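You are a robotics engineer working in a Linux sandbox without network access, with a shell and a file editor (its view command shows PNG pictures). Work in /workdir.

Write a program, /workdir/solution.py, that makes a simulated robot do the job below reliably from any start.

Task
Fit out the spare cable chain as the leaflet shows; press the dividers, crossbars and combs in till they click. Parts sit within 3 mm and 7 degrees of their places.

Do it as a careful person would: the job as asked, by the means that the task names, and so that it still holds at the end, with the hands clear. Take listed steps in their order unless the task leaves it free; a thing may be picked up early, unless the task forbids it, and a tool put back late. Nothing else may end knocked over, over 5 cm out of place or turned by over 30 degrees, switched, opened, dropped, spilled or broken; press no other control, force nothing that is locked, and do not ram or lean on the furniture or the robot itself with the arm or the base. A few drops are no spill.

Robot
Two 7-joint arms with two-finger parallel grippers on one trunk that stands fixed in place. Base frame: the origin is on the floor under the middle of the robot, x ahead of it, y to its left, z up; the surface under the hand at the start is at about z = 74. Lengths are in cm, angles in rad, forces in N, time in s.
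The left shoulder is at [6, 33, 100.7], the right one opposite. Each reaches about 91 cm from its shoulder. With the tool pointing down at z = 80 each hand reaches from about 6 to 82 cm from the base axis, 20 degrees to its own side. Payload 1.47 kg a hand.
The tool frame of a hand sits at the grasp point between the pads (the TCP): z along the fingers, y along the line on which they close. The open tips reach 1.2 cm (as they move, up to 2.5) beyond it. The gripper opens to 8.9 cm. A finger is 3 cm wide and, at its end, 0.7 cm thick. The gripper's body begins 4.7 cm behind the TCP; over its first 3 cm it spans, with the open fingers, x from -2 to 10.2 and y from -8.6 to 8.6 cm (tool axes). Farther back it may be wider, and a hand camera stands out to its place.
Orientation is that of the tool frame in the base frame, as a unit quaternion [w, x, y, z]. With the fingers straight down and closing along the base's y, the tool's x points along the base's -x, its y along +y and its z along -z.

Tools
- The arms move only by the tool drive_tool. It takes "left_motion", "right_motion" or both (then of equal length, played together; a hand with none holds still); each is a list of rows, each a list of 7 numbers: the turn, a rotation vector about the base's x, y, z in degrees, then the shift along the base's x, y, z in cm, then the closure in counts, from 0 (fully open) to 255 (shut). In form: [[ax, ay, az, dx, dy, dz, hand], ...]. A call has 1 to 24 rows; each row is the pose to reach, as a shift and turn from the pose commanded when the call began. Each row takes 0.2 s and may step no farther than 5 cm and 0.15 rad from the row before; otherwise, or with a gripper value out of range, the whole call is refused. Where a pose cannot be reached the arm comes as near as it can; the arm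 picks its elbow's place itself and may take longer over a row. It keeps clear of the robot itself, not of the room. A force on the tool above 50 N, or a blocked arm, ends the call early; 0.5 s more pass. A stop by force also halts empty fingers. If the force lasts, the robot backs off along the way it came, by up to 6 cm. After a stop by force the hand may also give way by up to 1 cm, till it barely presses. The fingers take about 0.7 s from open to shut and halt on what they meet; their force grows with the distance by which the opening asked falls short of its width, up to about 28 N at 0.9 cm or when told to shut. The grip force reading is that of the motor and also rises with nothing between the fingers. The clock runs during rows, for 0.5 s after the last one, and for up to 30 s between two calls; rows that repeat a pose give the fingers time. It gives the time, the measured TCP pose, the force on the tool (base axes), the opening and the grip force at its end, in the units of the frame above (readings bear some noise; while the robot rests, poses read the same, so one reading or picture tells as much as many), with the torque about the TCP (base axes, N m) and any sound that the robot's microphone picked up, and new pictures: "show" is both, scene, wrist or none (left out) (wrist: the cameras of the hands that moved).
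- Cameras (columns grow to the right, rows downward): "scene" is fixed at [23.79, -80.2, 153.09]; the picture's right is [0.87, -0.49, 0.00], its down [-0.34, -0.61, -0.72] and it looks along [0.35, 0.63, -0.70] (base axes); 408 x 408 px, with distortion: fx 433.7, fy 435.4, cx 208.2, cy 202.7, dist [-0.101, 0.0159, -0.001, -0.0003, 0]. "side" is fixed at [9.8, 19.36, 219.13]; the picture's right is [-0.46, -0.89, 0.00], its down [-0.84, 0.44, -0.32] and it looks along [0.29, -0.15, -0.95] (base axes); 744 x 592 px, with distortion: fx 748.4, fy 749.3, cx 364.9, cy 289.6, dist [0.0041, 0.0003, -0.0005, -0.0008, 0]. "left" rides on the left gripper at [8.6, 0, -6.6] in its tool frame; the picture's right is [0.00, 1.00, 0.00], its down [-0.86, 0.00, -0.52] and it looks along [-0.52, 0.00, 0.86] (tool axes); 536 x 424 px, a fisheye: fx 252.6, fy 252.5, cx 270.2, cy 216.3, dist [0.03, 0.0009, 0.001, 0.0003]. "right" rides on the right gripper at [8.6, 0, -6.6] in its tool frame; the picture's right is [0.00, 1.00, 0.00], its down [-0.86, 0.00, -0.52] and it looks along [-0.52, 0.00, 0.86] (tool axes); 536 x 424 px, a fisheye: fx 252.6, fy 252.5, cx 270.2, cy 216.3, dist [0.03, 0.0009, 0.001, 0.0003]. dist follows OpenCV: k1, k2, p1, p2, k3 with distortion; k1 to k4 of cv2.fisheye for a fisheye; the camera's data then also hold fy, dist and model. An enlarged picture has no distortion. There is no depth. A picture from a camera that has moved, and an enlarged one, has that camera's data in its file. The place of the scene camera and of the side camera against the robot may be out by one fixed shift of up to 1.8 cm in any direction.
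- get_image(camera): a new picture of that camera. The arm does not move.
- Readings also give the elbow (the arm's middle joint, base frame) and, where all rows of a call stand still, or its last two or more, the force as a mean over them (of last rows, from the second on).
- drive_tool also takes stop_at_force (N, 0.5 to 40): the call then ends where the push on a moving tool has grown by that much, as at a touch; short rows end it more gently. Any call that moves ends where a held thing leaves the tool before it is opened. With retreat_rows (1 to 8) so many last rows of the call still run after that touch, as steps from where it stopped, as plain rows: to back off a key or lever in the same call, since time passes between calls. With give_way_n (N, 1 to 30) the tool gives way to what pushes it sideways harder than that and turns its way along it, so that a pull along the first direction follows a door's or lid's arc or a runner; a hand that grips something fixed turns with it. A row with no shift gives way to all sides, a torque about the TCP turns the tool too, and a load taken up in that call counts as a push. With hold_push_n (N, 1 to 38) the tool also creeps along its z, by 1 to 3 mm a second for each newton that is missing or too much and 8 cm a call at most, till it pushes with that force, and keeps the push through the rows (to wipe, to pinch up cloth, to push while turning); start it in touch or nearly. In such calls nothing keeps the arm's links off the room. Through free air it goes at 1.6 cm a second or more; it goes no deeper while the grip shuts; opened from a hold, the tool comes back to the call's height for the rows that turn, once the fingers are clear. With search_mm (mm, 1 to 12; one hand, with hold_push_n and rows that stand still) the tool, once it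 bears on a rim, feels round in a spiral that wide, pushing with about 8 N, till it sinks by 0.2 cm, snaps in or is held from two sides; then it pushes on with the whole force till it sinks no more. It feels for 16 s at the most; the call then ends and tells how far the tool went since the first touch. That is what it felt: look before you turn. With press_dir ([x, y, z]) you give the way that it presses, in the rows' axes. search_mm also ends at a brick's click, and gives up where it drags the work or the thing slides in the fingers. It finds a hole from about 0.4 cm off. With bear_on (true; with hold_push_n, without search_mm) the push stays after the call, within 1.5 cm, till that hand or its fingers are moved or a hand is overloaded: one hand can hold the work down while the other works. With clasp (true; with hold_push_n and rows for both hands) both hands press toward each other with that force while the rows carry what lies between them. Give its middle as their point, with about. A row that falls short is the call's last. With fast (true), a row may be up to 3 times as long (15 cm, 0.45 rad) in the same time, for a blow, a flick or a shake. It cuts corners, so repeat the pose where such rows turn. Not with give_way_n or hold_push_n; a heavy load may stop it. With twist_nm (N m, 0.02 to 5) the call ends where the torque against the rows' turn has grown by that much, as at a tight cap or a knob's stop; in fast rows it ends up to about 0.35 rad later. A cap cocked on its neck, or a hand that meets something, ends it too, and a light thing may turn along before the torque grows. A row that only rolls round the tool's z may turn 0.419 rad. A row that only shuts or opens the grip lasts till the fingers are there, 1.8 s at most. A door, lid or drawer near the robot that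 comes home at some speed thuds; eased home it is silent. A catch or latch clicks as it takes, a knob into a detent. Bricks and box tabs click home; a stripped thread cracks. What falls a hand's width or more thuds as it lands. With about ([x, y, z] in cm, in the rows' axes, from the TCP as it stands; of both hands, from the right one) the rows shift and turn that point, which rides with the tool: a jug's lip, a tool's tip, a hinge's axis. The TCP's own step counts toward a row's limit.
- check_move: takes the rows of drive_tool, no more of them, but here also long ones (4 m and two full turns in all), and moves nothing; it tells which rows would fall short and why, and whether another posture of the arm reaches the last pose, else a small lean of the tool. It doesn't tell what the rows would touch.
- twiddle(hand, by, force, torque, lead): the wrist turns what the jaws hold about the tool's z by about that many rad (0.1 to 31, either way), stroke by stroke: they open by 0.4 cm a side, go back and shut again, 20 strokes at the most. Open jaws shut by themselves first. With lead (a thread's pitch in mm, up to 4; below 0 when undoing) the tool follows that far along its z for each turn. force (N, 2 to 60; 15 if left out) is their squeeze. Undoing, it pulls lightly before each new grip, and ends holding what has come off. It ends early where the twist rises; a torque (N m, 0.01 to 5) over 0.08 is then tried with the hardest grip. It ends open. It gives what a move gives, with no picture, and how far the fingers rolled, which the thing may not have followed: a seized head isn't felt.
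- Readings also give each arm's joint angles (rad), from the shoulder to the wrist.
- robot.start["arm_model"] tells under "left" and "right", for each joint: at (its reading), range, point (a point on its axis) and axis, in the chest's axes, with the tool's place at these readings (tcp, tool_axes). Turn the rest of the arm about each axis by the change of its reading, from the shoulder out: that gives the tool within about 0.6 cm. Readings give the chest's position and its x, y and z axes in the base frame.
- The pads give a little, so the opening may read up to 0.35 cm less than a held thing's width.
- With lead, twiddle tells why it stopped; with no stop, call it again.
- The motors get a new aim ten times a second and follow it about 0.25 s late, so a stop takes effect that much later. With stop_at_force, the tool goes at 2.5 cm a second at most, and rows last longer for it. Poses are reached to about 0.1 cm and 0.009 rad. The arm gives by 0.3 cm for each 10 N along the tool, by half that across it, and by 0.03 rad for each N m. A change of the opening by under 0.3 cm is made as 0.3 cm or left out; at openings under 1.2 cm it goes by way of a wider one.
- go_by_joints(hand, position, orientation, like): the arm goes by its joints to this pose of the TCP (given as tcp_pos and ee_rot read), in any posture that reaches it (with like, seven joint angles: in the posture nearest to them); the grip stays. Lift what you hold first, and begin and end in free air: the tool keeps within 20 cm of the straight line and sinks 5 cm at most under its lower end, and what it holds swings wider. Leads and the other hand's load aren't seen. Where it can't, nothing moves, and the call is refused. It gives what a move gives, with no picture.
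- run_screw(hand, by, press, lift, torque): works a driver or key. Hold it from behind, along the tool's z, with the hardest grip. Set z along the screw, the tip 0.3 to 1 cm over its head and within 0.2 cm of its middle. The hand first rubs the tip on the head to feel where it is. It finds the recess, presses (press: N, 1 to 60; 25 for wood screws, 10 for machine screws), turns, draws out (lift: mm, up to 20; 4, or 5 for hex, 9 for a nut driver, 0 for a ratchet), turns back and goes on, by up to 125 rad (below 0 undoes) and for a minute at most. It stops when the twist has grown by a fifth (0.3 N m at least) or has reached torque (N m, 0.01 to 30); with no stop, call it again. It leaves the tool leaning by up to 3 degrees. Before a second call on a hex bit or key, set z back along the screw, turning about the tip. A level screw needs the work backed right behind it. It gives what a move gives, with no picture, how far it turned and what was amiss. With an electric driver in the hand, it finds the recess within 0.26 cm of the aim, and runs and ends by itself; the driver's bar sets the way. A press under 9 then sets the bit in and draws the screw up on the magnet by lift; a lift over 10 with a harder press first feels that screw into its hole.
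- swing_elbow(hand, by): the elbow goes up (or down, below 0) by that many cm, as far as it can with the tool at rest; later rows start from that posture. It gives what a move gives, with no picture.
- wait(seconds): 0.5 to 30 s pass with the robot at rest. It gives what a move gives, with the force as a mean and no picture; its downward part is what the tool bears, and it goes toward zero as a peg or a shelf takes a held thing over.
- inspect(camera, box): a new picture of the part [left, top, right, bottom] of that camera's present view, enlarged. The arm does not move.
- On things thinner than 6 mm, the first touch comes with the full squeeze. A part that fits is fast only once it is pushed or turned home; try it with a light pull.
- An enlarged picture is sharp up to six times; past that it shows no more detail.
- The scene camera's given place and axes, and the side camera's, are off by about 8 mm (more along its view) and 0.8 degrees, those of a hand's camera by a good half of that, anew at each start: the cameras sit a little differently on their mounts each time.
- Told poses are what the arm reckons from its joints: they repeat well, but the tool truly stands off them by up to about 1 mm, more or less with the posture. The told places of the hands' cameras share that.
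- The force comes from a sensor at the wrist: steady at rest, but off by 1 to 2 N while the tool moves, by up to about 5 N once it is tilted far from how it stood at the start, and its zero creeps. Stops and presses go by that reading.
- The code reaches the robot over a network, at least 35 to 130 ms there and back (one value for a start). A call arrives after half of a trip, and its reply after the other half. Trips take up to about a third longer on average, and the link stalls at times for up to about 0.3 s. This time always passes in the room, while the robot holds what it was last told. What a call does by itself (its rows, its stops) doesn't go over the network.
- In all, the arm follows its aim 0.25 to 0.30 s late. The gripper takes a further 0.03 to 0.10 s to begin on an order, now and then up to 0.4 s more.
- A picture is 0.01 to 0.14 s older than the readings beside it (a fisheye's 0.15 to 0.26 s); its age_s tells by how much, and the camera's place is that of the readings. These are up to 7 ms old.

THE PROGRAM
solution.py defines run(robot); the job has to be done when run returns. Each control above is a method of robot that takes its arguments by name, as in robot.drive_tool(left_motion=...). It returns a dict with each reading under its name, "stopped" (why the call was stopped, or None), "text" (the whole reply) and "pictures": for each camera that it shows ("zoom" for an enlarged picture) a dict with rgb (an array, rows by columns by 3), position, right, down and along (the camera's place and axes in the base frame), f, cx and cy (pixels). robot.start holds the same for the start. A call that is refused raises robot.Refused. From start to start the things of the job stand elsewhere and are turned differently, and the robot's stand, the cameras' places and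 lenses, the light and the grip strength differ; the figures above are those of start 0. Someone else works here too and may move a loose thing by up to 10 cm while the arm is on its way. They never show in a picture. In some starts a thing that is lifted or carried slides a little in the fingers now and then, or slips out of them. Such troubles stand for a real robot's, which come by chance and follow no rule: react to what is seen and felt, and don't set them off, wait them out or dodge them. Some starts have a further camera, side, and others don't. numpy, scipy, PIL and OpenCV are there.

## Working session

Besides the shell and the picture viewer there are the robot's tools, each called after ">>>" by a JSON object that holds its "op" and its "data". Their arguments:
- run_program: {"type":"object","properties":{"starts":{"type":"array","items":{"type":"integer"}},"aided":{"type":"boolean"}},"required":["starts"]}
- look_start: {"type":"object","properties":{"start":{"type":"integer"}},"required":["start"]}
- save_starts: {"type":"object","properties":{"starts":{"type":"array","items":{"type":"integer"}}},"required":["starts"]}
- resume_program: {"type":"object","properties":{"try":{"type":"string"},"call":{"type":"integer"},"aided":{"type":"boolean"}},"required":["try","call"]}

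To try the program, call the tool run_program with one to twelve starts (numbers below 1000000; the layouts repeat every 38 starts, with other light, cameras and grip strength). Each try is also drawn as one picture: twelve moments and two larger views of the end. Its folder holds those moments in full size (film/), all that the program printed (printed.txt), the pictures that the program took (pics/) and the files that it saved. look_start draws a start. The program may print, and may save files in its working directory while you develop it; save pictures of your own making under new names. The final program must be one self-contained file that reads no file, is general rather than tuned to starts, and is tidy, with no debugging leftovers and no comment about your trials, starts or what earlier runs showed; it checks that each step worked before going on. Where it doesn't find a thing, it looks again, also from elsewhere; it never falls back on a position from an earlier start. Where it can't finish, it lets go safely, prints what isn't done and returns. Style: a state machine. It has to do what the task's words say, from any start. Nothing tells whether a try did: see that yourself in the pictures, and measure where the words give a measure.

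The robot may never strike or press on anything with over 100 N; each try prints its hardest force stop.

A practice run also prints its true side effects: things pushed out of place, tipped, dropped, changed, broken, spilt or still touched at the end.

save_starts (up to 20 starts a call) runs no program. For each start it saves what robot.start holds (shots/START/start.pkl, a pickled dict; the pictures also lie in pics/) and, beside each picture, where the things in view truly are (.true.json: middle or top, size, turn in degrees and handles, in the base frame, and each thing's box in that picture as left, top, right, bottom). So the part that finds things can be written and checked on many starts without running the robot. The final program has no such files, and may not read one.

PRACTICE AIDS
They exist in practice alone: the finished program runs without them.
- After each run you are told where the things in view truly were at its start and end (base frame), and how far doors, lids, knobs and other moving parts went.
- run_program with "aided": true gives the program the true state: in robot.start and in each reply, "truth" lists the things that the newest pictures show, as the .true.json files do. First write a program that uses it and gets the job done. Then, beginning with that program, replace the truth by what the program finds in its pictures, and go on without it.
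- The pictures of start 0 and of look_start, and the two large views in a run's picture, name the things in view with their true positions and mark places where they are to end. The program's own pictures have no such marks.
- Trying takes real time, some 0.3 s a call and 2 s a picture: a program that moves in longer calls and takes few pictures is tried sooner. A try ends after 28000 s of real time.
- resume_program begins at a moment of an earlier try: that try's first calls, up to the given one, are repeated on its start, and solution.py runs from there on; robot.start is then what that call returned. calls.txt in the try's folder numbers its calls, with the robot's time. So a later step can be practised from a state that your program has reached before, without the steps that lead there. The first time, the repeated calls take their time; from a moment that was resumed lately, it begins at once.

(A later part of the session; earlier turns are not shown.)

```bash
cd /workdir && cat src/g_plan.py
```

```text
# ---------------------------------------------------------------------------
# Planning grasps. A grasp is the pose of the tool in the part's frame.
# ---------------------------------------------------------------------------
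SAFE = TABLE + 15   # the height at which the tool may swing about
HOVER = 9.0         # how far before a grasp the hand stops to look


class Pinch:
    """A way to close the jaws on a part: along one of its axes, between low and high, with the
    pads on the patches (boxes that are flat across that axis), in contact over at least that spread.
    Its grasps are step (cm) and turning (degrees) apart. With a skew (degrees), the finger at high
    stands on a ledge of the part, and the other one reaches deeper."""

    def __init__(self, shape, axis, low, high, patches_, step, cost=0.0, spread=0.25, turning=15.0, skew=0.0):
        self.shape, self.axis, self.cost, self.spread = shape, np.eye(3)[axis], cost, spread
        self.step, self.turning, self.skew = step, turning, skew
        self.width, self.middle = high - low, (low + high) / 2
        grids = [np.meshgrid(*[np.linspace(a, b, int((b - a) / 0.16) + 1 + (b > a)) for a, b in zip(p.min(0), p.max(0))])
                 for p in patches_]
        self.contacts = np.vstack([np.stack(grid, -1).reshape(-1, 3) for grid in grids]) + self.middle * self.axis
        skin = shape.skin(0.3)
        self.juts = skin[np.abs(skin[:, axis] - self.middle) > self.width / 2 + 0.02]

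    def rate(self, grasps):
        """How deep the pads bite, how widely the contact is spread, and the cost of that."""
        x, _, z = np.moveaxis(apply(inverse(grasps).astype(np.float32), self.contacts), 2, 0)
        depth = tip_of(self.width) - 0.12 - z
        covered = (np.abs(x) < 1.35) & (depth > 0) & (depth < 3.7)
        count = np.maximum(covered.sum(1), 1)
        bite = (depth * covered).max(1)
        spread = np.sqrt(sum((covered * (v - ((v * covered).sum(1) / count)[:, None]) ** 2).sum(1) for v in (x, z)) / count)
        shallow = 0.4 / (np.minimum(bite, 1.2) + 0.01) + 8 * np.maximum(0.42 - bite, 0)
        return bite, spread, self.cost + 0.55 / (spread + 0.08) + shallow

    def dip(self, opening):
        """How much nearer the finger tips come to the ground as the jaws shut from that opening."""
        return tip_of(self.width) - tip_of(opening) + (opening - self.width) / 2 * np.tan(np.radians(self.skew))

    def see(self, view, hold, colour):
        """The pose of the part between the pads, from a view that is given in the tool's frame. It is
        taken to sit near hold unless another pose fits clearly better, above all along the line of sight."""
        if not self.skew:
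            axis = hold[:3, :3] @ self.axis
            upright = turn(np.cross(axis, Y * np.sign(axis[1])), angle(axis, Y * np.sign(axis[1])))
            hold = pose(upright[:3, :3] @ hold[:3, :3], hold[:3, 3])
            hold = shift(0, -apply(hold, self.middle * self.axis)[1], 0) @ hold
        free = np.r_[self.axis, 1 - self.axis] * ([0.1] * 3 + [0.2] * 3)
        play = 0.004 + 0.04 * np.r_[0, 0, 0, self.axis] + 0.008 * self.skew
        small = view.reduced(min(1.0, 35 / view.scale(hold[:3, 3])))
        tint, fine = small.tint(colour), view.tint(colour)
        sight = unit(hold[:3, 3] - view.eye)
        fits = []
        for spread in (0.0, 1.0, 4.0):
            guesses = [shift(0, 0, sag) @ hold for sag in np.linspace(-0.4, 0.4, 9)]
            if spread:
                guesses = search(self.shape, scatter(hold, spread * free, 2500), [small], free + play, [tint], 120, 6, 0.6)
            for guess in guesses:
                fit = fit_edges(self.shape, guess, [view], np.geomspace(0.15, 0.03, 5),
                                belief(guess, play + free * (0.4 if spread else 0.12)), 0.008)
                fit.score = 0.8 * fit.score + 0.2 * colour_merit(self.shape, fit.T, view, fine)
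                fits.append(fit)
            if max(fit.score for fit in fits) > 0.8 - 0.2 * spread:
                break
        poses = np.array([fit.T for fit in fits])
        length, degrees = gap(hold, poses)
        doubts = np.minimum(0.16 * length + 0.008 * degrees + 0.35 * np.abs((poses - hold)[:, :3, 3] @ sight), 0.3)
        return fits[np.argmax([fit.score for fit in fits] - doubts)]

    @cached_property
    def grasps(self):
        """All usable grasps of this kind, with their bites, spreads and costs."""
        edge = shift(0, self.width / 2, tip_of(self.width))
        found, skewed = [], edge @ turn(X, -self.skew) @ inverse(edge)
        for R in turn(self.axis, np.arange(0, 360, self.turning)) @ frame(np.roll(self.axis, 1), self.axis):
            x, _, z = (self.contacts @ R[:3, :3]).T
            places = []
            for offset in self.step * np.arange(np.ceil((x.min() - 1) / self.step), (x.max() + 1) / self.step):
                top = z[np.abs(x - offset) < 1.35].min(initial=99)
                places += [(offset, self.middle, top + depth - tip_of(self.width))
                           for depth in (0.28, 0.36, 0.5, 0.62, 0.75, 0.9, 1.05, 1.25, 1.6, 1.95, 2.3, 2.7)]
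            grasps = R @ pose(pos=places)
            bite, spread, cost = self.rate(grasps)
            jx, _, jz = np.moveaxis(apply(inverse(grasps), self.juts), 2, 0)
            good = ~((np.abs(jx) < 1.75) & (jz < tip_of(self.width) + (0.02 if self.skew else 0.15))).any(1)
            good &= (bite > 0.12) & (spread > self.spread)
            good &= apply(inverse(grasps), self.shape.corners)[..., 2].min(1) > -4.2
            found += [(grasps[good] @ skewed @ flip, bite[good], spread[good], cost[good]) for flip in (np.eye(4), HALF_TURN)]
        return [np.concatenate(column) for column in zip(*found)]


def both_ends(make):
    return [make(1), make(-1)]


PINCHES = {
    DIVIDERS: [Pinch(DIVIDER, 0, -1.3, 1.3, [box(0, 0.4, (-1.2, 2.2)), box(0, 1.2, (-1.6, -1.3))], 0.3, 0, 0.08, 7.5),
               Pinch(DIVIDER, 1, -0.2, 0.2, [box(2.6, 0, (-1.3, 0.4)),
                                             *both_ends(lambda s: box((s * 0.7, s * 1.3), 0, (0.5, 2.2)))], 0.3),
               Pinch(DIVIDER, 1, -0.6, 0.6, [box(2.6, 0, (-1.6, -1.3))], 0.3, 0.5),
               Pinch(DIVIDER, 2, -2.2, 2.2, both_ends(lambda s: box((s * 0.4, s * 0.9), 0.4, 0)), 0.25, 0.3, 0.18),
               Pinch(DIVIDER, 2, -2.2, -1.3, both_ends(lambda s: box(2.0, (s * 0.2, s * 0.6), 0)), 0.25, 2.0, skew=11)],
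    SHELVES: [Pinch(SHELF, 0, -1.2, 1.2, [box(0, 3.0, 0.4)], 0.4),
              Pinch(SHELF, 1, -2.6, 2.6, [box(1.0, 0, 0.4)], 0.3),
              Pinch(SHELF, 2, -0.2, 0.2, [box(2.4, 3.0, 0)], 0.6, 0.5),
              Pinch(SHELF, 0, -0.5, 0.5, both_ends(lambda s: box(0, (s * 1.6, s * 2.6), 0.4)), 0.2, 2.0, 0.1)],
    CROSSBARS: [Pinch(CROSSBAR, 0, -1.1, 1.1, [box(0, 11.6, (0, 0.7))], 0.7),
                Pinch(CROSSBAR, 2, 0, 0.7, [box(2.2, 8.4, 0)], 1.0, 0.5)],
    COMBS: [Pinch(COMB, 0, -0.6, 0.6, [box(0, 8.8, (-1.3, -0.1)),
                                       *[box(0, (y - 0.1, y + 0.1), (0.1, 1.9)) for y in 1.3 * np.arange(-3, 4)]], 0.45),
            Pinch(COMB, 2, -1.9, 1.9, [box(0.88, 6.0, 0)], 0.35),
            Pinch(COMB, 2, -1.3, 1.9, both_ends(lambda s: box(1.2, (s * 3.5, s * 4.3), 0)), 0.2, 1.5, 0.3)],
}
SEATS = {
    DIVIDERS: [shift(x, y, 2.75) @ turn(Z, 90) for y in (PITCH, -PITCH) for x in (DIVIDER_X, -DIVIDER_X)],
    SHELVES: [shift(0, y, 3.35) @ turn(Z, 90) for y in (PITCH, -PITCH)],
    CROSSBARS: [shift(0, k * PITCH, 5.1) @ turn(Z, 90) for k in range(-2, 3)],
    COMBS: [shift(0, y, 2.45) @ turn(Z, 90) for y in (COMB_Y, -COMB_Y)],
}
# The pinch by which a part is set in, and the most lean, the most offset and the least bite for that.
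SETTING = {DIVIDERS: (1, 32, 0.5, 1.6), SHELVES: (1, 32, 0.5, 0.75), CROSSBARS: (0, 32, 1.6, 0.4), COMBS: (0, 32, 1.1, 1.4)}


def setting_cost(kind, pinch, grasps, bite, cost, slack=1.0):
    """What it costs to set a part in with these grasps; infinite where it won't do."""
    which, lean, offset, least = SETTING[kind]
    tips = grasps[:, :3, 3] + (tip_of(pinch.width) - bite[:, None] / 2) * grasps[:, :3, 2]
    off = np.linalg.norm(tips[:, :2], axis=1)
    leaning = np.min([angle(grasps[:, :3, 2], -T[2, :3]) for T in kind.shape.alike], axis=0)
    good = (pinch is PINCHES[kind][which]) & (leaning < lean * slack) & (off < offset * slack) & (bite > least / slack)
    return np.where(good, cost + 0.06 * leaning + 0.8 * off, np.inf)


SHUT_TIPS = faces_of(prism(rounded(1.55, tip_of(0), tip_of(0) - 4, 0.38, False), 1, (-0.7, 0.7)))


@lru_cache(maxsize=64)
def probes(opening):
    """Points on the gripper in groups, each with the margins (sideways, down) that it needs."""
    fine, coarse, tip = fingers(opening).skin(0.35), fingers(opening).skin(0.6), tip_of(opening)
    corners = fingers(opening).corners
    return [(corners[corners[:, 2] > tip - 0.45], 0.15, 0.02), (PALM.corners, 1.2, 0.6),
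            (fine[fine[:, 2] > tip - 2.0], 0.15, 0.02), (coarse[coarse[:, 2] <= tip - 2.0], 0.3, 0.1),
            (PALM.skin(1.6), 1.2, 0.6)]


def fits_in(relief, poses, opening, room=0.0):
    """At which of the poses the gripper keeps clear of the relief, with that much room to spare sideways."""
    free = np.ones(len(poses), bool)
    for points, sideways, down in probes(round(opening, 1)):
        left = np.flatnonzero(free)
        for k in range(0, len(left), 500):
            some = left[k:k + 500]
            free[some] = relief.clearance(apply(poses[some], points), sideways + room).min(1) > down
    return free


def back(T, length):
    return T @ shift(0, 0, -length)


def raised(T, height):
    return shift(0, 0, height) @ T


def above(arm, T, height=SAFE):
    """The poses at that height above T, drawn in a little where the arm is stretched."""
    T = np.array(T)
    inward = unit((arm.joints.shoulder - T[..., :3, 3]) * [1, 1, 0])
    T[..., 2, 3] = np.maximum(T[..., 2, 3], height)
    T[..., :3, 3] += inward * np.clip(arm.joints.stretch(T) - arm.joints.SPAN + 3, 0, 5)[..., None]
    return T


def hands_apart(giver, giver_width, taker, taker_width):
    """The least distance between two grippers while one takes over from the other."""
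    least = np.inf
    for a, wide_a, b, wide_b in ((giver, giver_width, taker, taker_width), (taker, taker_width, giver, giver_width)):
        for opening, lengths in ((wide_b, (0,)), (wide_b + 1.0, (0, 1.5, 4))):
            points = np.vstack([group[0] for group in probes(round(opening, 1))[2:]])
            for length in lengths:
                local = apply(inverse(a) @ back(b, length), points)
                local = local[np.linalg.norm(local, axis=1) < 20]
                least = min(least, fingers(round(wide_a, 1)).distance(local).min(), PALM.distance(local).min() - 0.5)
    return least


# How to pick a part up, and what then. q: the joint angles above it.
Pick = namedtuple("Pick", "arm pinch grasp opening q cost sequel")
# How to slide it, dragged under the finger tips or shoved by them, from their first pose to their last.
Nudge = namedtuple("Nudge", "arm drag first last q end cost")


class Planner:
    """Plans for one part, in the world as it stands. seats: the places that are open to it."""

    def __init__(self, world, arms, thing, seats):
        self.world, self.arms, self.thing, self.kind, self.seats = world, arms, thing, thing.kind, seats
        self.relief, self.whole = world.relief(thing), world.relief()

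    def other(self, arm):
        return self.arms[self.arms.index(arm) - 1]

    @staticmethod
    def cheapest(arm, paths, costs, batch=20, batches=4):
        """Of the paths that the arm can follow, the (index, cost, first joint angles) of the cheapest."""
        stretch = arm.joints.stretch(paths).max(1)
        guess = costs + np.where(stretch < arm.joints.SPAN, 0.1 * np.maximum(stretch - arm.joints.SPAN + 4, 0) ** 2, np.inf)
        order = np.argsort(guess)[:np.isfinite(guess).sum()]
        first = np.unique(np.round(paths[order, 0, :3, :2].reshape(-1, 6) * 6), True, axis=0)[1]
        order = order[np.sort(first)]
        found = []
        for k in range(0, min(len(order), batch * batches), batch):
            some = order[k:k + batch]
            q, strain = arm.joints.postures(paths[some])
            found += [(j, costs[j] + s, angles) for j, s, angles in zip(some, strain, q) if np.isfinite(s)]
            if found:
                break
        return sorted(found, key=lambda entry: entry[1])

    def settings(self, arm, pinch, grasps, costs, room=0.0):
        """For each grasp the least cost of setting the part in with it, and the seat's pose for that."""
        best, seats = np.full(len(grasps), np.inf), np.zeros((len(grasps), 4, 4))
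        usable = np.flatnonzero(np.isfinite(costs))
        for rank, seat in enumerate(self.seats if len(usable) else ()):
            for T in seat @ self.kind.shape.alike:
                tools = self.world.chain @ T @ grasps[usable]
                free = (tools[:, 2, 2] < -0.5) & (arm.joints.stretch(tools) < arm.joints.SPAN)
                for opening in (pinch.width, pinch.width + 0.6):
                    free[free] = fits_in(self.relief, tools[free], opening, room)
                if not free.any():
                    continue
                tools = tools[free]
                _, first, group = np.unique(np.round(tools[:, :3, :2].reshape(-1, 6) * 20), True, True, axis=0)
                paths = np.stack([above(arm, tools[first]), tools[first]], 1)
                total = costs[usable[free]] + arm.joints.postures(paths)[1][group.ravel()] + 0.02 * rank
                better = usable[free][total < best[usable[free]]]
                best[better], seats[better] = total[total < best[usable[free]]], T
            if np.isfinite(best).any() and self.kind is DIVIDERS and best.min() < 2:
                break
        return best, seats

    @lru_cache(maxsize=2)
    def takings(self, arm):
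        """The pinch, and a choice of grasps with their costs, by which the arm could set the part in."""
        pinch = PINCHES[self.kind][SETTING[self.kind][0]]
        grasps, bite, _, cost = pinch.grasps
        costs, _ = self.settings(arm, pinch, grasps, setting_cost(self.kind, pinch, grasps, bite, cost))
        order = np.argsort(costs)[:np.isfinite(costs).sum()]
        return pinch, grasps[order], costs[order]

    def passings(self, arm, pinch, grasps):
        """For each grasp the cost of passing the part on to the other arm, as far as a quick test tells,
        for each of the other's takings."""
        theirs, takings, costs = self.takings(self.other(arm))
        corners = fingers(round(pinch.width + 0.5, 1)).corners
        corners = np.vstack([corners[corners[:, 2] > tip_of(pinch.width) - 5], PALM.corners[16:32]])
        table = np.full((len(grasps), min(len(takings), 30)), np.inf)
        chosen = evenly(len(takings), 30) if len(takings) > 60 else np.arange(table.shape[1])
        for column, k in enumerate(chosen):
< truncated lines 262-320 >
...1.0 * ~easy + 0.6 * ~roomy
        openings = pinch.width + 0.3 + 0.2 * snug + 0.3 * easy + 0.5 * roomy
        return grasps[chosen], bite[chosen], cost[chosen], extra + self.missed(tools), openings

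    def picks(self, arm, pinch):
        """The arm's best pick with that pinch for each sequel: set in, pass on, lay aside."""
        grasps, bite, firmness, extra, openings = self.free_grasps(arm, pinch)
        if not len(grasps):
            return
        tools = self.thing.T @ grasps
        paths = np.stack([above(arm, back(tools, HOVER)), back(tools, HOVER), tools,
                          above(arm, raised(tools, 7))], 1)
        sequels = {"set": lambda: self.settings(arm, pinch, grasps,
                                                setting_cost(self.kind, pinch, grasps, bite, 0 * firmness))[0],
                   "pass": lambda: 1.5 + self.passings(arm, pinch, grasps)[0].min(1, initial=np.inf),
                   "lay": lambda: 7.0 + 0.3 * np.linalg.norm(tools[:, :3, 3] - self.thing.place, axis=1)}
        for sequel, further in sequels.items():
            if sequel != "lay" and not self.seats:
                continue
            for k, cost, q in self.cheapest(arm, paths, firmness + extra + further())[:6]:
                if sequel != "pass" or self.passing(arm, pinch, grasps[k], 0.4):
                    yield Pick(arm, pinch, grasps[k], openings[k], q, cost, sequel)
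                    if sequel == "set" and cost < 4:
                        return
                    break

    def pick(self):
        found = [pick for arm in self.arms for pinch in PINCHES[self.kind] for pick in self.picks(arm, pinch)]
        return min(found, key=lambda pick: pick.cost, default=None)

    def laying(self, arm, grasp):
        """Where the arm lays the part aside: the part's pose there and the joint angles above it, or None."""
        shape = self.kind.shape
        spots = np.array([[x, y, TABLE] for x in np.arange(34, 72, 2.0) for y in np.arange(-44, 45, 2.0)])
        ring = turn(Z, np.arange(0, 360, 10.0))[:, :3, 0]
        crowding = sum((self.relief.clearance(spots[:, None] + ring * r, 0.75) < -0.2).any(1) * weight
                       for r, weight in ((0, 99), (1.4, 99), (2.8, 99), (shape.radius - 1, 99), (shape.radius + 0.4, 99),
                                         (shape.radius + 1.8, 5), (shape.radius + 3.2, 2), (shape.radius + 4.6, 1)))
        costs = crowding + 0.06 * np.linalg.norm((spots - [40, 0, TABLE]) * [1, 1.3, 0], axis=1)
        for rests in (self.kind.rests, [self.thing.T * np.pad(np.ones((3, 3)), (0, 1)) + np.diag([0, 0, 0, 1])]):
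            turns = turn(Z, np.arange(0, 360, 30.0))[:, None, None] @ np.array(rests)[:, None] @ shape.alike
            odds = np.broadcast_to(np.arange(len(rests))[:, None] * 3.0, turns.shape[:3]).ravel()
            turns = turns.reshape(-1, 4, 4)
            for k in np.argsort(costs)[:min(12, (costs < 99).sum()):3]:
                parts = self.relief.settled(shape, shift(spots[k]) @ turns)
                drop = np.full(len(parts), np.inf)
                for height in (1.2, 0.8, 0.5, 0.25, 0.1, 0.03):
                    drop[fits_in(self.relief, raised(parts, height) @ grasp, arm.pinch.width)
                         & fits_in(self.relief, raised(parts, height) @ grasp, arm.pinch.width + 1.0)] = height
                parts[:, 2, 3] += np.minimum(drop, 2)
                tools = parts @ grasp
                paths = np.stack([above(arm, tools), tools, back(tools, 4)], 1)
                for j, _, q in self.cheapest(arm, paths, odds + 5 * drop + 0.02 * angle(tools[:, :3, 2], -Z))[:1]:
                    return parts[j], q
        return None

    def lookout(self, arm, point, points, distance=26.0):
        """Two poses side by side from which the arm's camera sees the points well, with the joint angles
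        and the cost; or None."""
        sights = np.concatenate([[np.eye(4)]] + [turn(Z, np.arange(0, 360, 45.0)) @ turn(Y, lean) for lean in (18, 35, 50)])
        bodies = self.world.bodies(self.thing, point, 12)
        hidden = [np.any([shape.hides(apply(inverse(T), point + distance * sight[:3, 2]), apply(inverse(T), points), 0.3)
                          for shape, T in bodies] + [np.zeros(len(points), bool)], axis=0).mean() for sight in sights]
        cameras = (shift(point) @ sights @ shift(0, 0, distance))[:, None] @ turn(Z, np.arange(0, 360, 45.0)) @ DOWN
        tools = (cameras @ turn(X, -17) @ inverse(arm.mount)).reshape(-1, 4, 4)
        paths = np.stack([tools @ shift(0, s, 0) for s in (-4.5, 4.5)], 1)
        paths[..., 2, 3] += np.maximum(SAFE - 1 - paths[..., 2, 3].min(1, keepdims=True), 0)
        costs = np.repeat(8 * np.array(hidden) + 0.03 * angle(sights[:, :3, 2], Z), 8) + 0.01 * angle(tools[:, :3, 2], -Z)
        for side in paths.transpose(1, 0, 2, 3):
            costs[~fits_in(self.relief, raised(side, -2), OPEN, 1.0)] = np.inf
        for k, cost, q in self.cheapest(arm, paths, costs)[:1]:
            return paths[k], q, cost
        return None

    def pushing(self):
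        """How to press on top of the part: the arm, the tool's pose and the joint angles above it; or None."""
        top = self.thing.place + Z * self.kind.shape.corners[:, 2].max()
        tools = back(pose(pos=top) @ turn(Z, np.arange(0, 360, 90.0)) @ DOWN, tip_of(0))
        costs = np.where(fits_in(self.relief, raised(tools, -0.2), 0), np.abs(tools[:, 0, 0]), np.inf)
        found = [(cost, arm, tools[k], q) for arm in self.arms
                 for k, cost, q in self.cheapest(arm, np.stack([above(arm, back(tools, HOVER)), tools], 1), costs)]
        return min(found, key=lambda entry: entry[0])[1:] if found else None

    def set_down(self, arm, count, behind):
        """Random level ways, and poses of the arm's shut finger tips (with points on them) that are set down on
        the part or behind it."""
        x, y, _ = self.thing.place - arm.joints.shoulder
        reaching = RANDOM.random(count) < 0.5
        heading = np.degrees(np.arctan2(y, x)) + RANDOM.normal(0, np.where(reaching, 15, 360))
        lean = RANDOM.uniform(0, np.where(reaching, 55, 35))
        roll = RANDOM.normal(90 * RANDOM.integers(0, 4, count), RANDOM.choice([2, 45], count))
        ways = turn(Z, RANDOM.integers(0, 24, count) * 15.0)[:, :3, 0]
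        spots = RANDOM.normal(RANDOM.choice(apply(self.thing.T, self.kind.shape.skin(0.5)), count), [0.5, 0.5, 0])
        spots -= behind * ways * RANDOM.uniform(0.8, 2.0 + lean / 30)[:, None]
        tools = back(pose(pos=spots) @ turn(Z, heading) @ turn(Y, -lean) @ turn(Z, roll) @ DOWN, tip_of(0))
        chosen = np.flatnonzero(arm.joints.stretch(tools) < arm.joints.SPAN)[:count // 6]
        tips = fingers(0).skin(0.5)
        tips = apply(tools[chosen], tips[tips[:, 2] > tip_of(0) - 2]).astype(np.float32)
        lift = (0.06 - self.whole.clearance(tips, 0.15).min(1))[:, None] * Z
        return ways[chosen], pose(pos=lift) @ tools[chosen], tips + lift[:, None].astype(np.float32)

    def strokes(self, arm, drag):
        """Poses of the arm's shut finger tips from which they would drag the part or shove it, the ways and costs."""
        ways, tools, tips = self.set_down(arm, 60000 if drag else 150000, not drag)
        own = Relief([(self.kind.shape, self.thing.T)], TABLE - 9)
        if drag:
            heights = own.clearance(tips, -0.15)
            weights = np.exp(-np.abs(heights) / 0.05)[..., None] + 1e-9
            off = ((weights * tips).sum(1) / weights.sum(1) - apply(self.thing.T, self.kind.shape.middle))[:, :2]
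            good = (heights.min(1) < 0.15) & (self.relief.clearance(tips, 0.15).min(1) > 0.3)
            doubt = 2 + 4 * np.linalg.norm(off, axis=1) / self.kind.shape.radius + 0.03 * angle(tools[:, :3, 2], -Z)
        else:
            catch = -own.clearance(tips + 0.9 * ways[:, None].astype(np.float32)).min(1)
            good, doubt = catch > 0.2, 10 * np.maximum(0.45 - catch, 0)
        chosen = np.flatnonzero(good & (arm.joints.stretch(tools) < arm.joints.SPAN - 0.5))
        for length in (0, 1.5, 4):
            chosen = chosen[fits_in(self.relief if drag else self.whole, back(tools[chosen], length), 0)]
        _, group, sizes = np.unique(ways[chosen], False, True, True, axis=0)
        chosen = chosen[np.argsort(RANDOM.random(len(chosen)) * sizes[group.ravel()])[:1000]]
        tools, ways = tools[chosen], ways[chosen]
        jammed = sum(8 * np.exp(-(angle(ways, jam) / 40) ** 2) for jam in self.thing.jams)
        tight = ~fits_in(self.relief if drag else self.whole, tools, 0, 0.15)
        return tools, ways, 0.02 * angle(tools[:, :3, 2], -Z) + doubt[chosen] + tight + jammed + self.missed(tools)

    def shoved(self, T, tips, ways):
        """The part's poses once it has yielded to the finger tips; whether they touch it, and whether from the side."""
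        shape, rows = self.kind.shape, np.arange(len(T))
        skin = shape.skin(shape.radius / 8)
        inertia = apply(self.thing.T, skin)[:, :2].var(0).sum()
        normals = tips[:, :3, :3] @ SHUT_TIPS[:, :3].T
        level = np.linalg.norm(normals[:, :2], axis=1) + 1e-6
        contacts = []
        for _ in range(2):
            points = apply(T, skin)
            depths = -(apply(inverse(raised(tips, 0.15)), points) @ SHUT_TIPS[:, :3].T + SHUT_TIPS[:, 3]) / level[:, None]
            point = depths.min(2).argmax(1)
            face = depths[rows, point].argmin(1)
            depth, normal = depths[rows, point, face], unit(normals[rows, :, face] * [1, 1, 0])
            contacts.append((depth > 0, level[rows, face] > 0.6))
            middle = apply(T, shape.middle[None])[:, 0]
            force, lever = normal + 0.6 * ways, points[rows, point] - middle
            spin = np.cross(lever, force) * Z / inertia
            size = np.maximum(depth, 0) / np.maximum(((force + np.cross(spin, lever)) * normal).sum(1), 0.3)
            T = pose(pos=middle) @ twist(np.c_[spin, force] * size[:, None]) @ pose(pos=-middle) @ T
        return T, *contacts[0]

    def slides(self, tools, ways, drag, step=0.25):
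        """Slide the part in thought. Yields, for several lengths, the strokes that get so far, with the
        poses of the tool and of the part then."""
        skin = self.kind.shape.skin(self.kind.shape.radius / 8)
        sunk = np.minimum(self.relief.clearance(apply(self.thing.T, skin), -0.15), 0)
        spins = turn(Z, drag * step * RANDOM.choice([-8, -4, -2, 0, 0, 2, 4, 8], len(tools)))
        alive, T = np.arange(len(tools)), np.tile(self.thing.T, (len(tools), 1, 1))
        for length in np.arange(step, 12.1 - 6 * drag, step):
            if not len(alive):
                return
            motion = pose(pos=tools[:, :3, 3] + step * ways[alive]) @ spins[alive] @ pose(pos=-tools[:, :3, 3])
            tools = motion @ tools
            if drag:
                T, good = motion @ T, True
            else:
                T, touching, sideways = self.shoved(T, tools, ways[alive])
                good = np.where(touching, sideways, length < 1.3)
            climb = np.maximum(sunk - self.relief.clearance(apply(T, skin), -0.15), 0).max(1)
            T[:, 2, 3] += climb
            good &= climb < 0.25
            if length % 1 == 0 or length < 2 * drag:
                good[good] = fits_in(self.relief, tools[good], 0)
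            alive, tools, T = alive[good], tools[good], T[good]
            if 1 - drag <= length <= 2 or length in (2.5, 3, 4, 6, 8, 10, 12):
                yield length, alive, tools, T

    def ease(self, ends):
        """The cost of picking the part up, were it slid to these poses. Where there would still be no
        way, it tells how far the part is out of reach, how crowded it is and how little has changed."""
        shape, start = self.kind.shape, self.thing.T
        lowest = apply(start, shape.corners)[:, 2].min()
        ends = ends.copy()
        ends[:, 2, 3] = np.minimum(ends, self.relief.settled(shape, ends))[:, 2, 3]
        points = apply(ends, shape.skin(1.0))
        far = np.min([np.linalg.norm(ends[:, :3, 3] - arm.joints.shoulder, axis=1) for arm in self.arms], 0)
        change = np.linalg.norm(points - apply(start, shape.skin(1.0)), axis=2).mean(1)
        best = (25 + np.maximum(far - 70, 0) - self.relief.clearance(points, 2.4).clip(None, 0).mean(1)
                - 3 * np.minimum(change, 2.0) + 6 + 99 * (change < 0.6))
        for pinch in PINCHES[self.kind]:
            grasps, bite, _, cost = pinch.grasps
            tools = start @ grasps
            chosen = np.flatnonzero((bite > 0.3) & (tools[:, 2, 2] < -0.4))
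            chosen = chosen[fits_in(Relief([], lowest), tools[chosen], pinch.width + 0.5)]
            chosen = chosen[np.argsort(cost[chosen])]
            rough = np.round(tools[chosen, :3].reshape(-1, 12) * np.tile([3, 3, 3, 0.6], 3))
            for k in chosen[np.sort(np.unique(rough, True, axis=0)[1])][:60]:
                tools = ends @ grasps[k]
                stretch = np.min([arm.joints.stretch(tools) for arm in self.arms], 0) - Kinematics.SPAN
                total = cost[k] + 0.02 * angle(tools[0, :3, 2], -Z) + np.maximum(stretch + 5, 0) + 99 * (stretch > -0.5)
                for opening, room, more in ((0.3, -0.15, 9.0), (0.6, 0, 3.0), (1.3, 0.45, 0.0)):
                    better = total + more < best
                    better[better] = fits_in(self.relief, tools[better], pinch.width + opening, room)
                    best[better] = total[better] + more
        on_table = ((points[..., :2] > AREA[0] + 11) & (points[..., :2] < AREA[1] - 11)).all((1, 2))
        return best + 50 * ~on_table

    def nudge(self):
        """The cheapest way to slide the part to where it can be picked up, or None."""
        options = []
        for arm, drag in itertools.product(self.arms, (False, True)):
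            tools, ways, costs = self.strokes(arm, drag)
            for length, alive, lasts, ends in self.slides(tools, ways, drag):
                options += [(arm, drag, tools[k], last, end, costs[k] + 0.15 * length)
                            for k, last, end in zip(alive, lasts, ends)]
        if not options:
            return None
        arms, drags, first, last, ends, costs = map(np.array, zip(*options))
        change = untwist(ends @ inverse(self.thing.T))
        change = np.c_[ends[:, :2, 3] - self.thing.place[:2], 2 * change[:, 2]]
        _, some, group = np.unique(np.round(3 * change / np.sqrt(np.abs(change) + 0.05)), True, True, axis=0)
        costs = costs + self.ease(ends[some])[group.ravel()] + 0.03 * gap(self.thing.T, ends)[1]
        found = []
        for arm in self.arms:
            paths = np.stack([above(arm, back(first, HOVER)), back(first, HOVER), first, last, back(last, 5)], 1)
            found += [Nudge(arm, drags[k], first[k], last[k], q, ends[k], cost)
                      for k, cost, q in self.cheapest(arm, paths, np.where(arms == arm, costs, np.inf))[:1]]
        return min(found, key=lambda nudge: nudge.cost, default=None)
```

```bash
cd /workdir && sed -n 260,322p src/g_plan.py
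```

```text
        chosen = evenly(len(takings), 30) if len(takings) > 60 else np.arange(table.shape[1])
        for column, k in enumerate(chosen):
            open_angle = np.flatnonzero(grasps[:, :3, 2] @ takings[k, :3, 2] < 0.4)
            points = apply(inverse(takings[k]) @ grasps[open_angle], corners).reshape(-1, 3).astype(np.float32)
            distance = fingers(round(theirs.width + 0.5, 1)).distance(points).reshape(-1, len(corners)).min(1)
            table[open_angle, column] = np.where(distance > 0.25, costs[k] + 2 * np.maximum(0.6 - distance, 0), np.inf)
        return table, takings[chosen]

    def meeting(self, arm, grasp, taking):
        """Where the part changes hands: its pose, and the joint angles of giver and taker."""
        taker = self.other(arm)
        across = unit(grasp[:3, 2] - taking[:3, 2]) * -arm.side
        between = grasp[:3, 2] + taking[:3, 2]
        between = between if np.linalg.norm(between) > 0.2 else -(grasp[:3, 0] + 0.5 * taking[:3, 0])
        own = frame(between - (between @ across) * across, across)
        turns = turn(Y, np.array([180, 160, 140, 120, 200, 100, 70, 40, 0, -40, -80, -120])) @ inverse(own)
        parts = np.concatenate([shift(x, 0, SAFE + 3) @ turns for x in (39, 44, 52)])
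        giving = np.stack([parts @ grasp, back(parts @ grasp, 7)], 1)
        taken = np.stack([back(parts @ taking, 7), parts @ taking], 1)
        (q_giver, strain_giver), (q_taker, strain_taker) = arm.joints.postures(giving), taker.joints.postures(taken)
        over_chain = np.abs(apply(inverse(self.world.chain), parts[:, :3, 3])[:, 0]) < 10
        costs = strain_giver + strain_taker + over_chain
        for tools in (*giving.transpose(1, 0, 2, 3), *taken.transpose(1, 0, 2, 3)):
            costs[~fits_in(self.relief, raised(tools, -2.5), 5.0, 1.0)] = np.inf
        k = costs.argmin()
        return (parts[k], q_giver[k], q_taker[k]) if np.isfinite(costs[k]) else None

    def passing(self, arm, pinch, grasp, least=0.3):
        """How the other arm takes the part over: (cost, its pinch, its grasp, the meeting), or None."""
        theirs = self.takings(self.other(arm))[0]
        table, takings = self.passings(arm, pinch, grasp[None])
        for k in np.argsort(table[0])[:min(8, np.isfinite(table).sum())]:
            if hands_apart(grasp, pinch.width, takings[k], theirs.width) > least:
                meeting = self.meeting(arm, grasp, takings[k])
                if meeting:
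                    return table[0, k], theirs, takings[k], meeting
        return None

    def missed(self, tools):
        """The cost of trying tool poses again that are like those which have failed."""
        gaps = [gap(miss, tools) for miss in self.thing.misses]
        return sum(2.5 * np.exp(-(length / 1.5) ** 2 - (degrees / 30) ** 2) for length, degrees in gaps)

    def free_grasps(self, arm, pinch):
        """The grasps that the arm may get at where the part lies, with their openings and costs."""
        grasps, bite, _, cost = pinch.grasps
        tools = self.thing.T @ grasps
        chosen = np.flatnonzero((tools[:, 2, 2] < -0.3) & (arm.joints.stretch(tools) < arm.joints.SPAN))

        def clear(tools, spare, room):
            free = np.ones(len(tools), bool)
            for length, wider in ((0, spare), (0, 0), (1.5, spare), (4, spare)):
                free[free] = fits_in(self.relief, back(tools[free], length), pinch.width + wider, room)
            return free

        chosen = chosen[clear(tools[chosen], 0.3, -0.3)]
        tools = tools[chosen]
        snug, free = clear(tools, 0.5, -0.15), clear(tools, 0.5, 0)
        easy = free & fits_in(self.relief, tools, pinch.width + 0.8, 0.15)
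        roomy = easy & fits_in(self.relief, tools, pinch.width + 1.3, 0.45)
        extra = 0.02 * angle(tools[:, :3, 2], -Z) + 5.0 * ~snug + 4.0 * ~free + 1.0 * ~easy + 0.6 * ~roomy
        openings = pinch.width + 0.3 + 0.2 * snug + 0.3 * easy + 0.5 * roomy
        return grasps[chosen], bite[chosen], cost[chosen], extra + self.missed(tools), openings
```

```bash
cd /workdir && cat src/f_arm.py
```

```text
# ---------------------------------------------------------------------------
# The arms
# ---------------------------------------------------------------------------
class Setback(Exception):
    """A step did not work out; the job has to take stock."""


class Refusal(Setback):
    """The robot would not do a move."""


class Kinematics:
    REST = np.array([0, 0, 0, 1.8, 0, 1.2, 0.0])
    EASE = np.array([0.3, 0.3, 1.0, 0.3, 0.6, 0.3, 0.2])      # how much each joint should stay near its rest
    SPAN = 64.4                                               # from shoulder to wrist, at the most
    YIELD = 1.7 / np.array([1500, 1500, 1000, 1000, 1000, 800, 65])   # rad for each N m

    def __init__(self, model, chest):
        self.at = np.array(model["at"])
        self.low, self.high = np.array(model["range"]).T
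        self.points = apply(chest, model["point"])
        self.axes = unit(model["axis"]) @ chest[:3, :3].T
        axes = np.array(model["tool_axes"])
        self.tool = chest @ frame(axes[2], axes[1], model["tcp"])
        self.skew = np.array([np.cross(np.eye(3), axis) for axis in self.axes])
        self.shoulder = self.points[1]

    def forward(self, q):
        """Tool poses, and points on the joints' axes and these axes, for rows of joint angles."""
        q = (np.atleast_2d(q) - self.at)[..., None, None]
        steps = np.eye(3) + np.sin(q) * self.skew + (1 - np.cos(q)) * (self.skew @ self.skew)
        R, t = np.tile(np.eye(3), (len(q), 1, 1)), np.zeros((len(q), 3))
        points, axes = np.empty((2, len(q), 7, 3))
        for j in range(7):
            points[:, j], axes[:, j] = R @ self.points[j] + t, R @ self.axes[j]
            R = R @ steps[:, j]
            t = points[:, j] - R @ self.points[j]
        return pose(R, t) @ self.tool, points, axes

    def solve(self, goals, q, steps, relax=0.0):
        """Joint angles for the goals, starting from q, and which of them get there."""
        for k in range(steps):
            T, points, axes = self.forward(q)
            turned = Rotation.from_matrix(goals[:, :3, :3] @ T[:, :3, :3].transpose(0, 2, 1)).as_rotvec()
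            error = np.c_[(goals - T)[:, :3, 3] / 30, turned]
            Jt = np.concatenate([np.cross(axes, T[:, None, :3, 3] - points) / 30, axes], 2)
            J = Jt.transpose(0, 2, 1)
            drift = (relax * (k < steps - 8) * self.EASE * (self.REST - q))[..., None]
            step = (drift + Jt @ np.linalg.solve(J @ Jt + 1e-3 * np.eye(6), error[..., None] - J @ drift))[..., 0]
            step /= np.maximum(1, np.abs(step).max(1, keepdims=True) / 0.6)
            q = np.clip(q + step, self.low + 0.08, self.high - 0.08)
        return q, np.linalg.norm(error, axis=1) < 0.003

    def stretch(self, T):
        """How far from the shoulder the wrist has to be at least, with the tool at T."""
        line = T[..., :3, 3] - self.shoulder
        along = (line * T[..., :3, 2]).sum(-1)
        return np.hypot(along - 24.7, np.linalg.norm(np.cross(line, T[..., :3, 2]), axis=-1) - 7.6)

    def postures(self, paths):
        """For each path of tool poses the easiest joint angles to begin it with, and their strain
        (infinite where the path cannot be followed)."""
        seeds = np.array([self.REST + [a, 0.3, 0, 0, 0, 0, b] for a in (-0.5, 0.5) for b in (-2.2, 0, 2.2)])
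        paths = np.repeat(paths, len(seeds), 0)
        first, good = self.solve(paths[:, 0], np.tile(seeds, (len(paths) // len(seeds), 1)), 32, 0.3)
        q, strain = first, 0
        for k in range(paths.shape[1]):
            if k:
                before, (q, there) = q, self.solve(paths[:, k], q, 10)
                good &= there & (np.abs(q - before).max(1) < 1.2)
            good &= self.stretch(paths[:, k]) < self.SPAN
            cramped = np.maximum(0.35 - np.minimum(q - self.low, self.high - q), 0).sum(1)
            strain = np.maximum(strain, 0.3 * (((q - self.REST) * self.EASE) ** 2).sum(1) + 3 * cramped
                                + 0.1 * np.maximum(self.stretch(paths[:, k]) - self.SPAN + 4, 0) ** 2)
        strain = np.where(good, strain, np.inf).reshape(-1, len(seeds))
        return first.reshape(-1, len(seeds), 7)[np.arange(len(strain)), strain.argmin(1)], strain.min(1)

    def give(self, q, wrench):
        """The turn (rad) and shift (cm) by which the arm gives under a torque (N m) and force (N) on the tool."""
        T, points, axes = (value[0] for value in self.forward(q))
        lever = np.cross(axes, T[:3, 3] - points)
        bend = self.YIELD * (axes @ wrench[:3] + lever @ wrench[3:] / 100)
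        return np.r_[bend @ axes, bend @ lever]


class Link:
    """The line to the robot, with its latest readings and the clicks and pops heard so far."""

    def __init__(self, robot):
        self.robot, self.readings = robot, dict(robot.start)
        self.clicks, self.pops, self.settled = 0, 0, True

    def call(self, tool, **arguments):
        try:
            reply = getattr(self.robot, tool)(**arguments)
        except self.robot.Refused as refusal:
            raise Refusal(f"{tool} was refused: {refusal}") from None
        self.readings.update(reply)
        self.settled = tool in ("wait", "inspect")
        heard = " ".join(line for line in reply["text"].splitlines() if line.startswith("heard"))
        self.clicks += heard.count("snap") + heard.count("click")
        self.pops += heard.count("pop")
        return reply

    def settle(self):
        if not self.settled:
            self.call("wait", seconds=0.5)


class Arm:
    def __init__(self, link, hand):
        self.link, self.hand = link, hand
        self.side = 1 if hand == "left" else -1
        start = link.readings
        self.joints = Kinematics(start["arm_model"][hand],
                                 pose(np.transpose(start["chest axes"]), start["chest position"]))
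        self.lens = {key: start["pictures"][hand][key] for key in ("f", "cx", "cy")}
        self.frame_size = np.array(start["pictures"][hand]["rgb"].shape[1::-1])
        self.home = shift(36, 40 * self.side, 100) @ HALF_TURN @ DOWN
        self.aim, self.closure = self.T, 0
        self.zero = np.zeros(6)             # what the wrist's sensor last read in free air
        self.mount, self.white = MOUNT, None
        self.load = self.pinch = None       # the part in the hand, and how it is held
        self.hold = self.expected = None    # its pose in the tool's frame: as last seen, and as it was gripped

    def reading(self, name):
        return np.array(self.link.readings[f"{self.hand}_{name}"], float)

    @property
    def T(self):
        return pose(Rotation.from_quat(np.roll(self.reading("ee_rot"), -1)).as_matrix(), self.reading("tcp_pos"))

    @property
    def q(self):
        return self.reading("joint angles")

    @property
    def opening(self):
        return float(self.reading("width"))

    @property
    def wrench(self):
        return np.r_[self.reading("moment"), self.reading("force")] - self.zero

    def rows(self, poses):
        turns = Rotation.from_matrix(poses[:, :3, :3] @ self.aim[:3, :3].T).as_rotvec(degrees=True)
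        return np.c_[turns, poses[:, :3, 3] - self.aim[:3, 3], [self.closure] * len(poses)].tolist()

    def move(self, goal, step=3.5, **options):
        """Go straight to the goal, at step cm a row. Tells why the move was stopped, if it was."""
        start = self.aim
        length, degrees = gap(start, goal)
        count = int(max(length / step, degrees / 7.5)) + 1
        poses = blend(start, goal, np.arange(1, count + 1) / count)
        for k in range(0, count, 24):
            reply = self.link.call("drive_tool", **{f"{self.hand}_motion": self.rows(poses[k:k + 24])}, **options)
            self.aim = poses[k:k + 24][-1]
            if "left the tool" in (reply["stopped"] or ""):
                raise Setback(f"the {self.hand} hand has lost what it held")
            if reply["stopped"]:
                line = (goal - start)[:3, 3]
                self.aim = blend(start, goal, (self.T - start)[:3, 3] @ line / (line @ line)) if length > 0.1 else self.T
                return reply["stopped"]
        return None

    def glide(self, goal, step=3.5):
        """Go straight to the goal through free air."""
        for _ in range(2):
            length, degrees = gap(self.aim, self.T)
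            if length > 0.09 or degrees > 0.7:
                self.aim = self.T
            stopped = self.move(goal, step)
            length, degrees = gap(goal, self.T)
            if stopped:
                raise Setback(f"the {self.hand} arm was stopped: {stopped}")
            self.zero = self.zero + self.wrench
            if length < 0.12 and degrees < 1:
                return
        if length > 0.4 or degrees > 2.5:
            raise Setback(f"the {self.hand} arm fell {length:.1f} cm and {degrees:.0f} degrees short")

    def touch_down(self, goal, spare):
        """Go gently towards the goal, and back by spare if the fingers meet something. Tells whether they did."""
        met = self.move(goal, 0.1, stop_at_force=3)
        if met and spare > 0.03:
            self.aim = self.T
            self.move(self.aim @ shift(0, 0, -spare))
        return bool(met)

    def swing(self, goal, q):
        """Go to the goal by the joints."""
        turned = Rotation.from_matrix(goal[:3, :3]).as_quat()
        reply = self.link.call("go_by_joints", hand=self.hand, position=goal[:3, 3].tolist(),
                               orientation=np.roll(turned, 1).tolist(), like=q.tolist())
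        self.aim = goal if gap(goal, self.T)[0] < 0.15 else self.T
        if reply["stopped"]:
            raise Setback(f"the {self.hand} arm was stopped: {reply['stopped']}")

    def give_way(self, wrench):
        """Move the aim so that this much of the load comes off the tool. Tells why that was stopped, if it was."""
        give = 0.85 * self.joints.give(self.q, wrench)
        return self.move(pose(twist(give)[:3, :3] @ self.aim[:3, :3], self.aim[:3, 3] + give[3:]))

    def bear(self, force):
        """Make the tool, which rests on something, bear on it straight down with that force."""
        return self.give_way(np.r_[0, 0, 0, self.wrench[3:] - force * Z])

    def relax(self):
        """Give way till the tool is free of load, so that it stays where it is when the jaws open."""
        for _ in range(5):
            if np.linalg.norm(self.wrench * [10, 10, 15, 1, 1, 0.5]) < 3:
                break
            self.give_way(self.wrench)
        self.aim = self.T

    def drag(self, goal):
        """Take the finger tips, lightly pressed on what they touch, to a goal at their level."""
        for _ in range(2):
            rest = pose(goal[:3, :3] @ self.T[:3, :3].T @ self.aim[:3, :3], (self.aim + (goal - self.T))[:3, 3])
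            rest[2, 3] = self.aim[2, 3]
            if self.move(rest, 0.2, hold_push_n=4, press_dir=[0, 0, -1], stop_at_force=10):
                break
        self.relax()

    def jaws(self, opening):
        self.closure = int(np.clip(round((OPEN - opening) / PER_COUNT), 0, 255)) if opening > 0 else 255
        self.link.call("drive_tool", **{f"{self.hand}_motion": self.rows(np.array([self.aim] * 2))})

    def holds(self, pinch):
        return abs(self.opening - pinch.width) < min(0.35, 0.6 * pinch.width)

    def grip(self, thing, pinch, hold):
        """Shut the jaws on a part, which should then sit at hold in the tool's frame."""
        wide = self.opening
        self.jaws(0)
        if not self.holds(pinch):
            missed = self.opening
            self.jaws(wide)
            raise Setback(f"the jaws shut to {missed:.1f} cm on the {thing.kind.name}, not to {pinch.width:.1f}")
        self.load, self.pinch, self.hold, self.expected = thing, pinch, hold, hold

    def release(self, by):
        self.jaws(self.opening + by)
        self.load = self.pinch = self.hold = None

    def measure(self):
        """Find from a picture how the part sits between the pads."""
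        shape, pinch = self.load.shape, self.pinch
        if not self.holds(pinch):
            raise Setback(f"the {self.load.kind.name} has slipped")
        view = self.zoom((self.T @ self.hold)[:3, 3], shape.radius + 1.0)
        view = View(view.rgb, view.f, view.centre, self.mount, gripper(np.eye(4), pinch.width - 0.1), self.white)
        fit = pinch.see(view, self.expected, self.load.kind.colour)
        if fit.score < 0.4:
            raise Setback(f"the {self.load.kind.name} is not seen in the hand")
        self.hold = face_up(shape, fit.T, [view])
        if apart(shape, self.hold, self.expected) > 0.3:
            self.expected = self.hold

    def picture(self, box_):
        self.link.settle()
        picture = self.link.call("inspect", camera=self.hand, box=[int(edge) for edge in box_])["pictures"]["zoom"]
        blockers = gripper(self.T, self.opening) + ([(self.load.shape, self.T @ self.hold)] if self.load else [])
        return View(picture["rgb"], picture["f"], (picture["cx"], picture["cy"]), self.T @ self.mount, blockers,
                    self.white)

    def zoom(self, point, radius):
        """An enlarged picture of what lies within radius of the point."""
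        local = apply(inverse(self.T @ self.mount), point)
        off_axis = np.radians(angle(local, Z))
        middle = [self.lens["cx"], self.lens["cy"]] + unit(local[:2]) * self.lens["f"] * off_axis * (1 + 0.03 * off_axis ** 2)
        half = np.clip(self.lens["f"] * np.arctan(radius / np.linalg.norm(local)), 40, 190)
        middle = np.clip(middle, half + 1, self.frame_size - half - 1)
        return self.picture([*(middle - half), *(middle + half)])

    def calibrate(self):
        """Find the camera's mount from how the fingers look to it, against the bare table."""
        views, openings = [], []
        for opening, boxes in ((2.6, [(200, 240, 340, 380)]), (5.7, [(180, 215, 360, 395)]),
                               (OPEN, [(120, 250, 250, 380), (290, 250, 420, 380)])):
            self.jaws(opening)
            for box_ in boxes:
                view = self.picture(box_)
                views.append(View(view.rgb, view.f, view.centre, MOUNT))
                openings.append(self.opening)
        mount = calibrate(views, openings)
        if mount is not None:
            self.mount = mount
        return mount is not None
```

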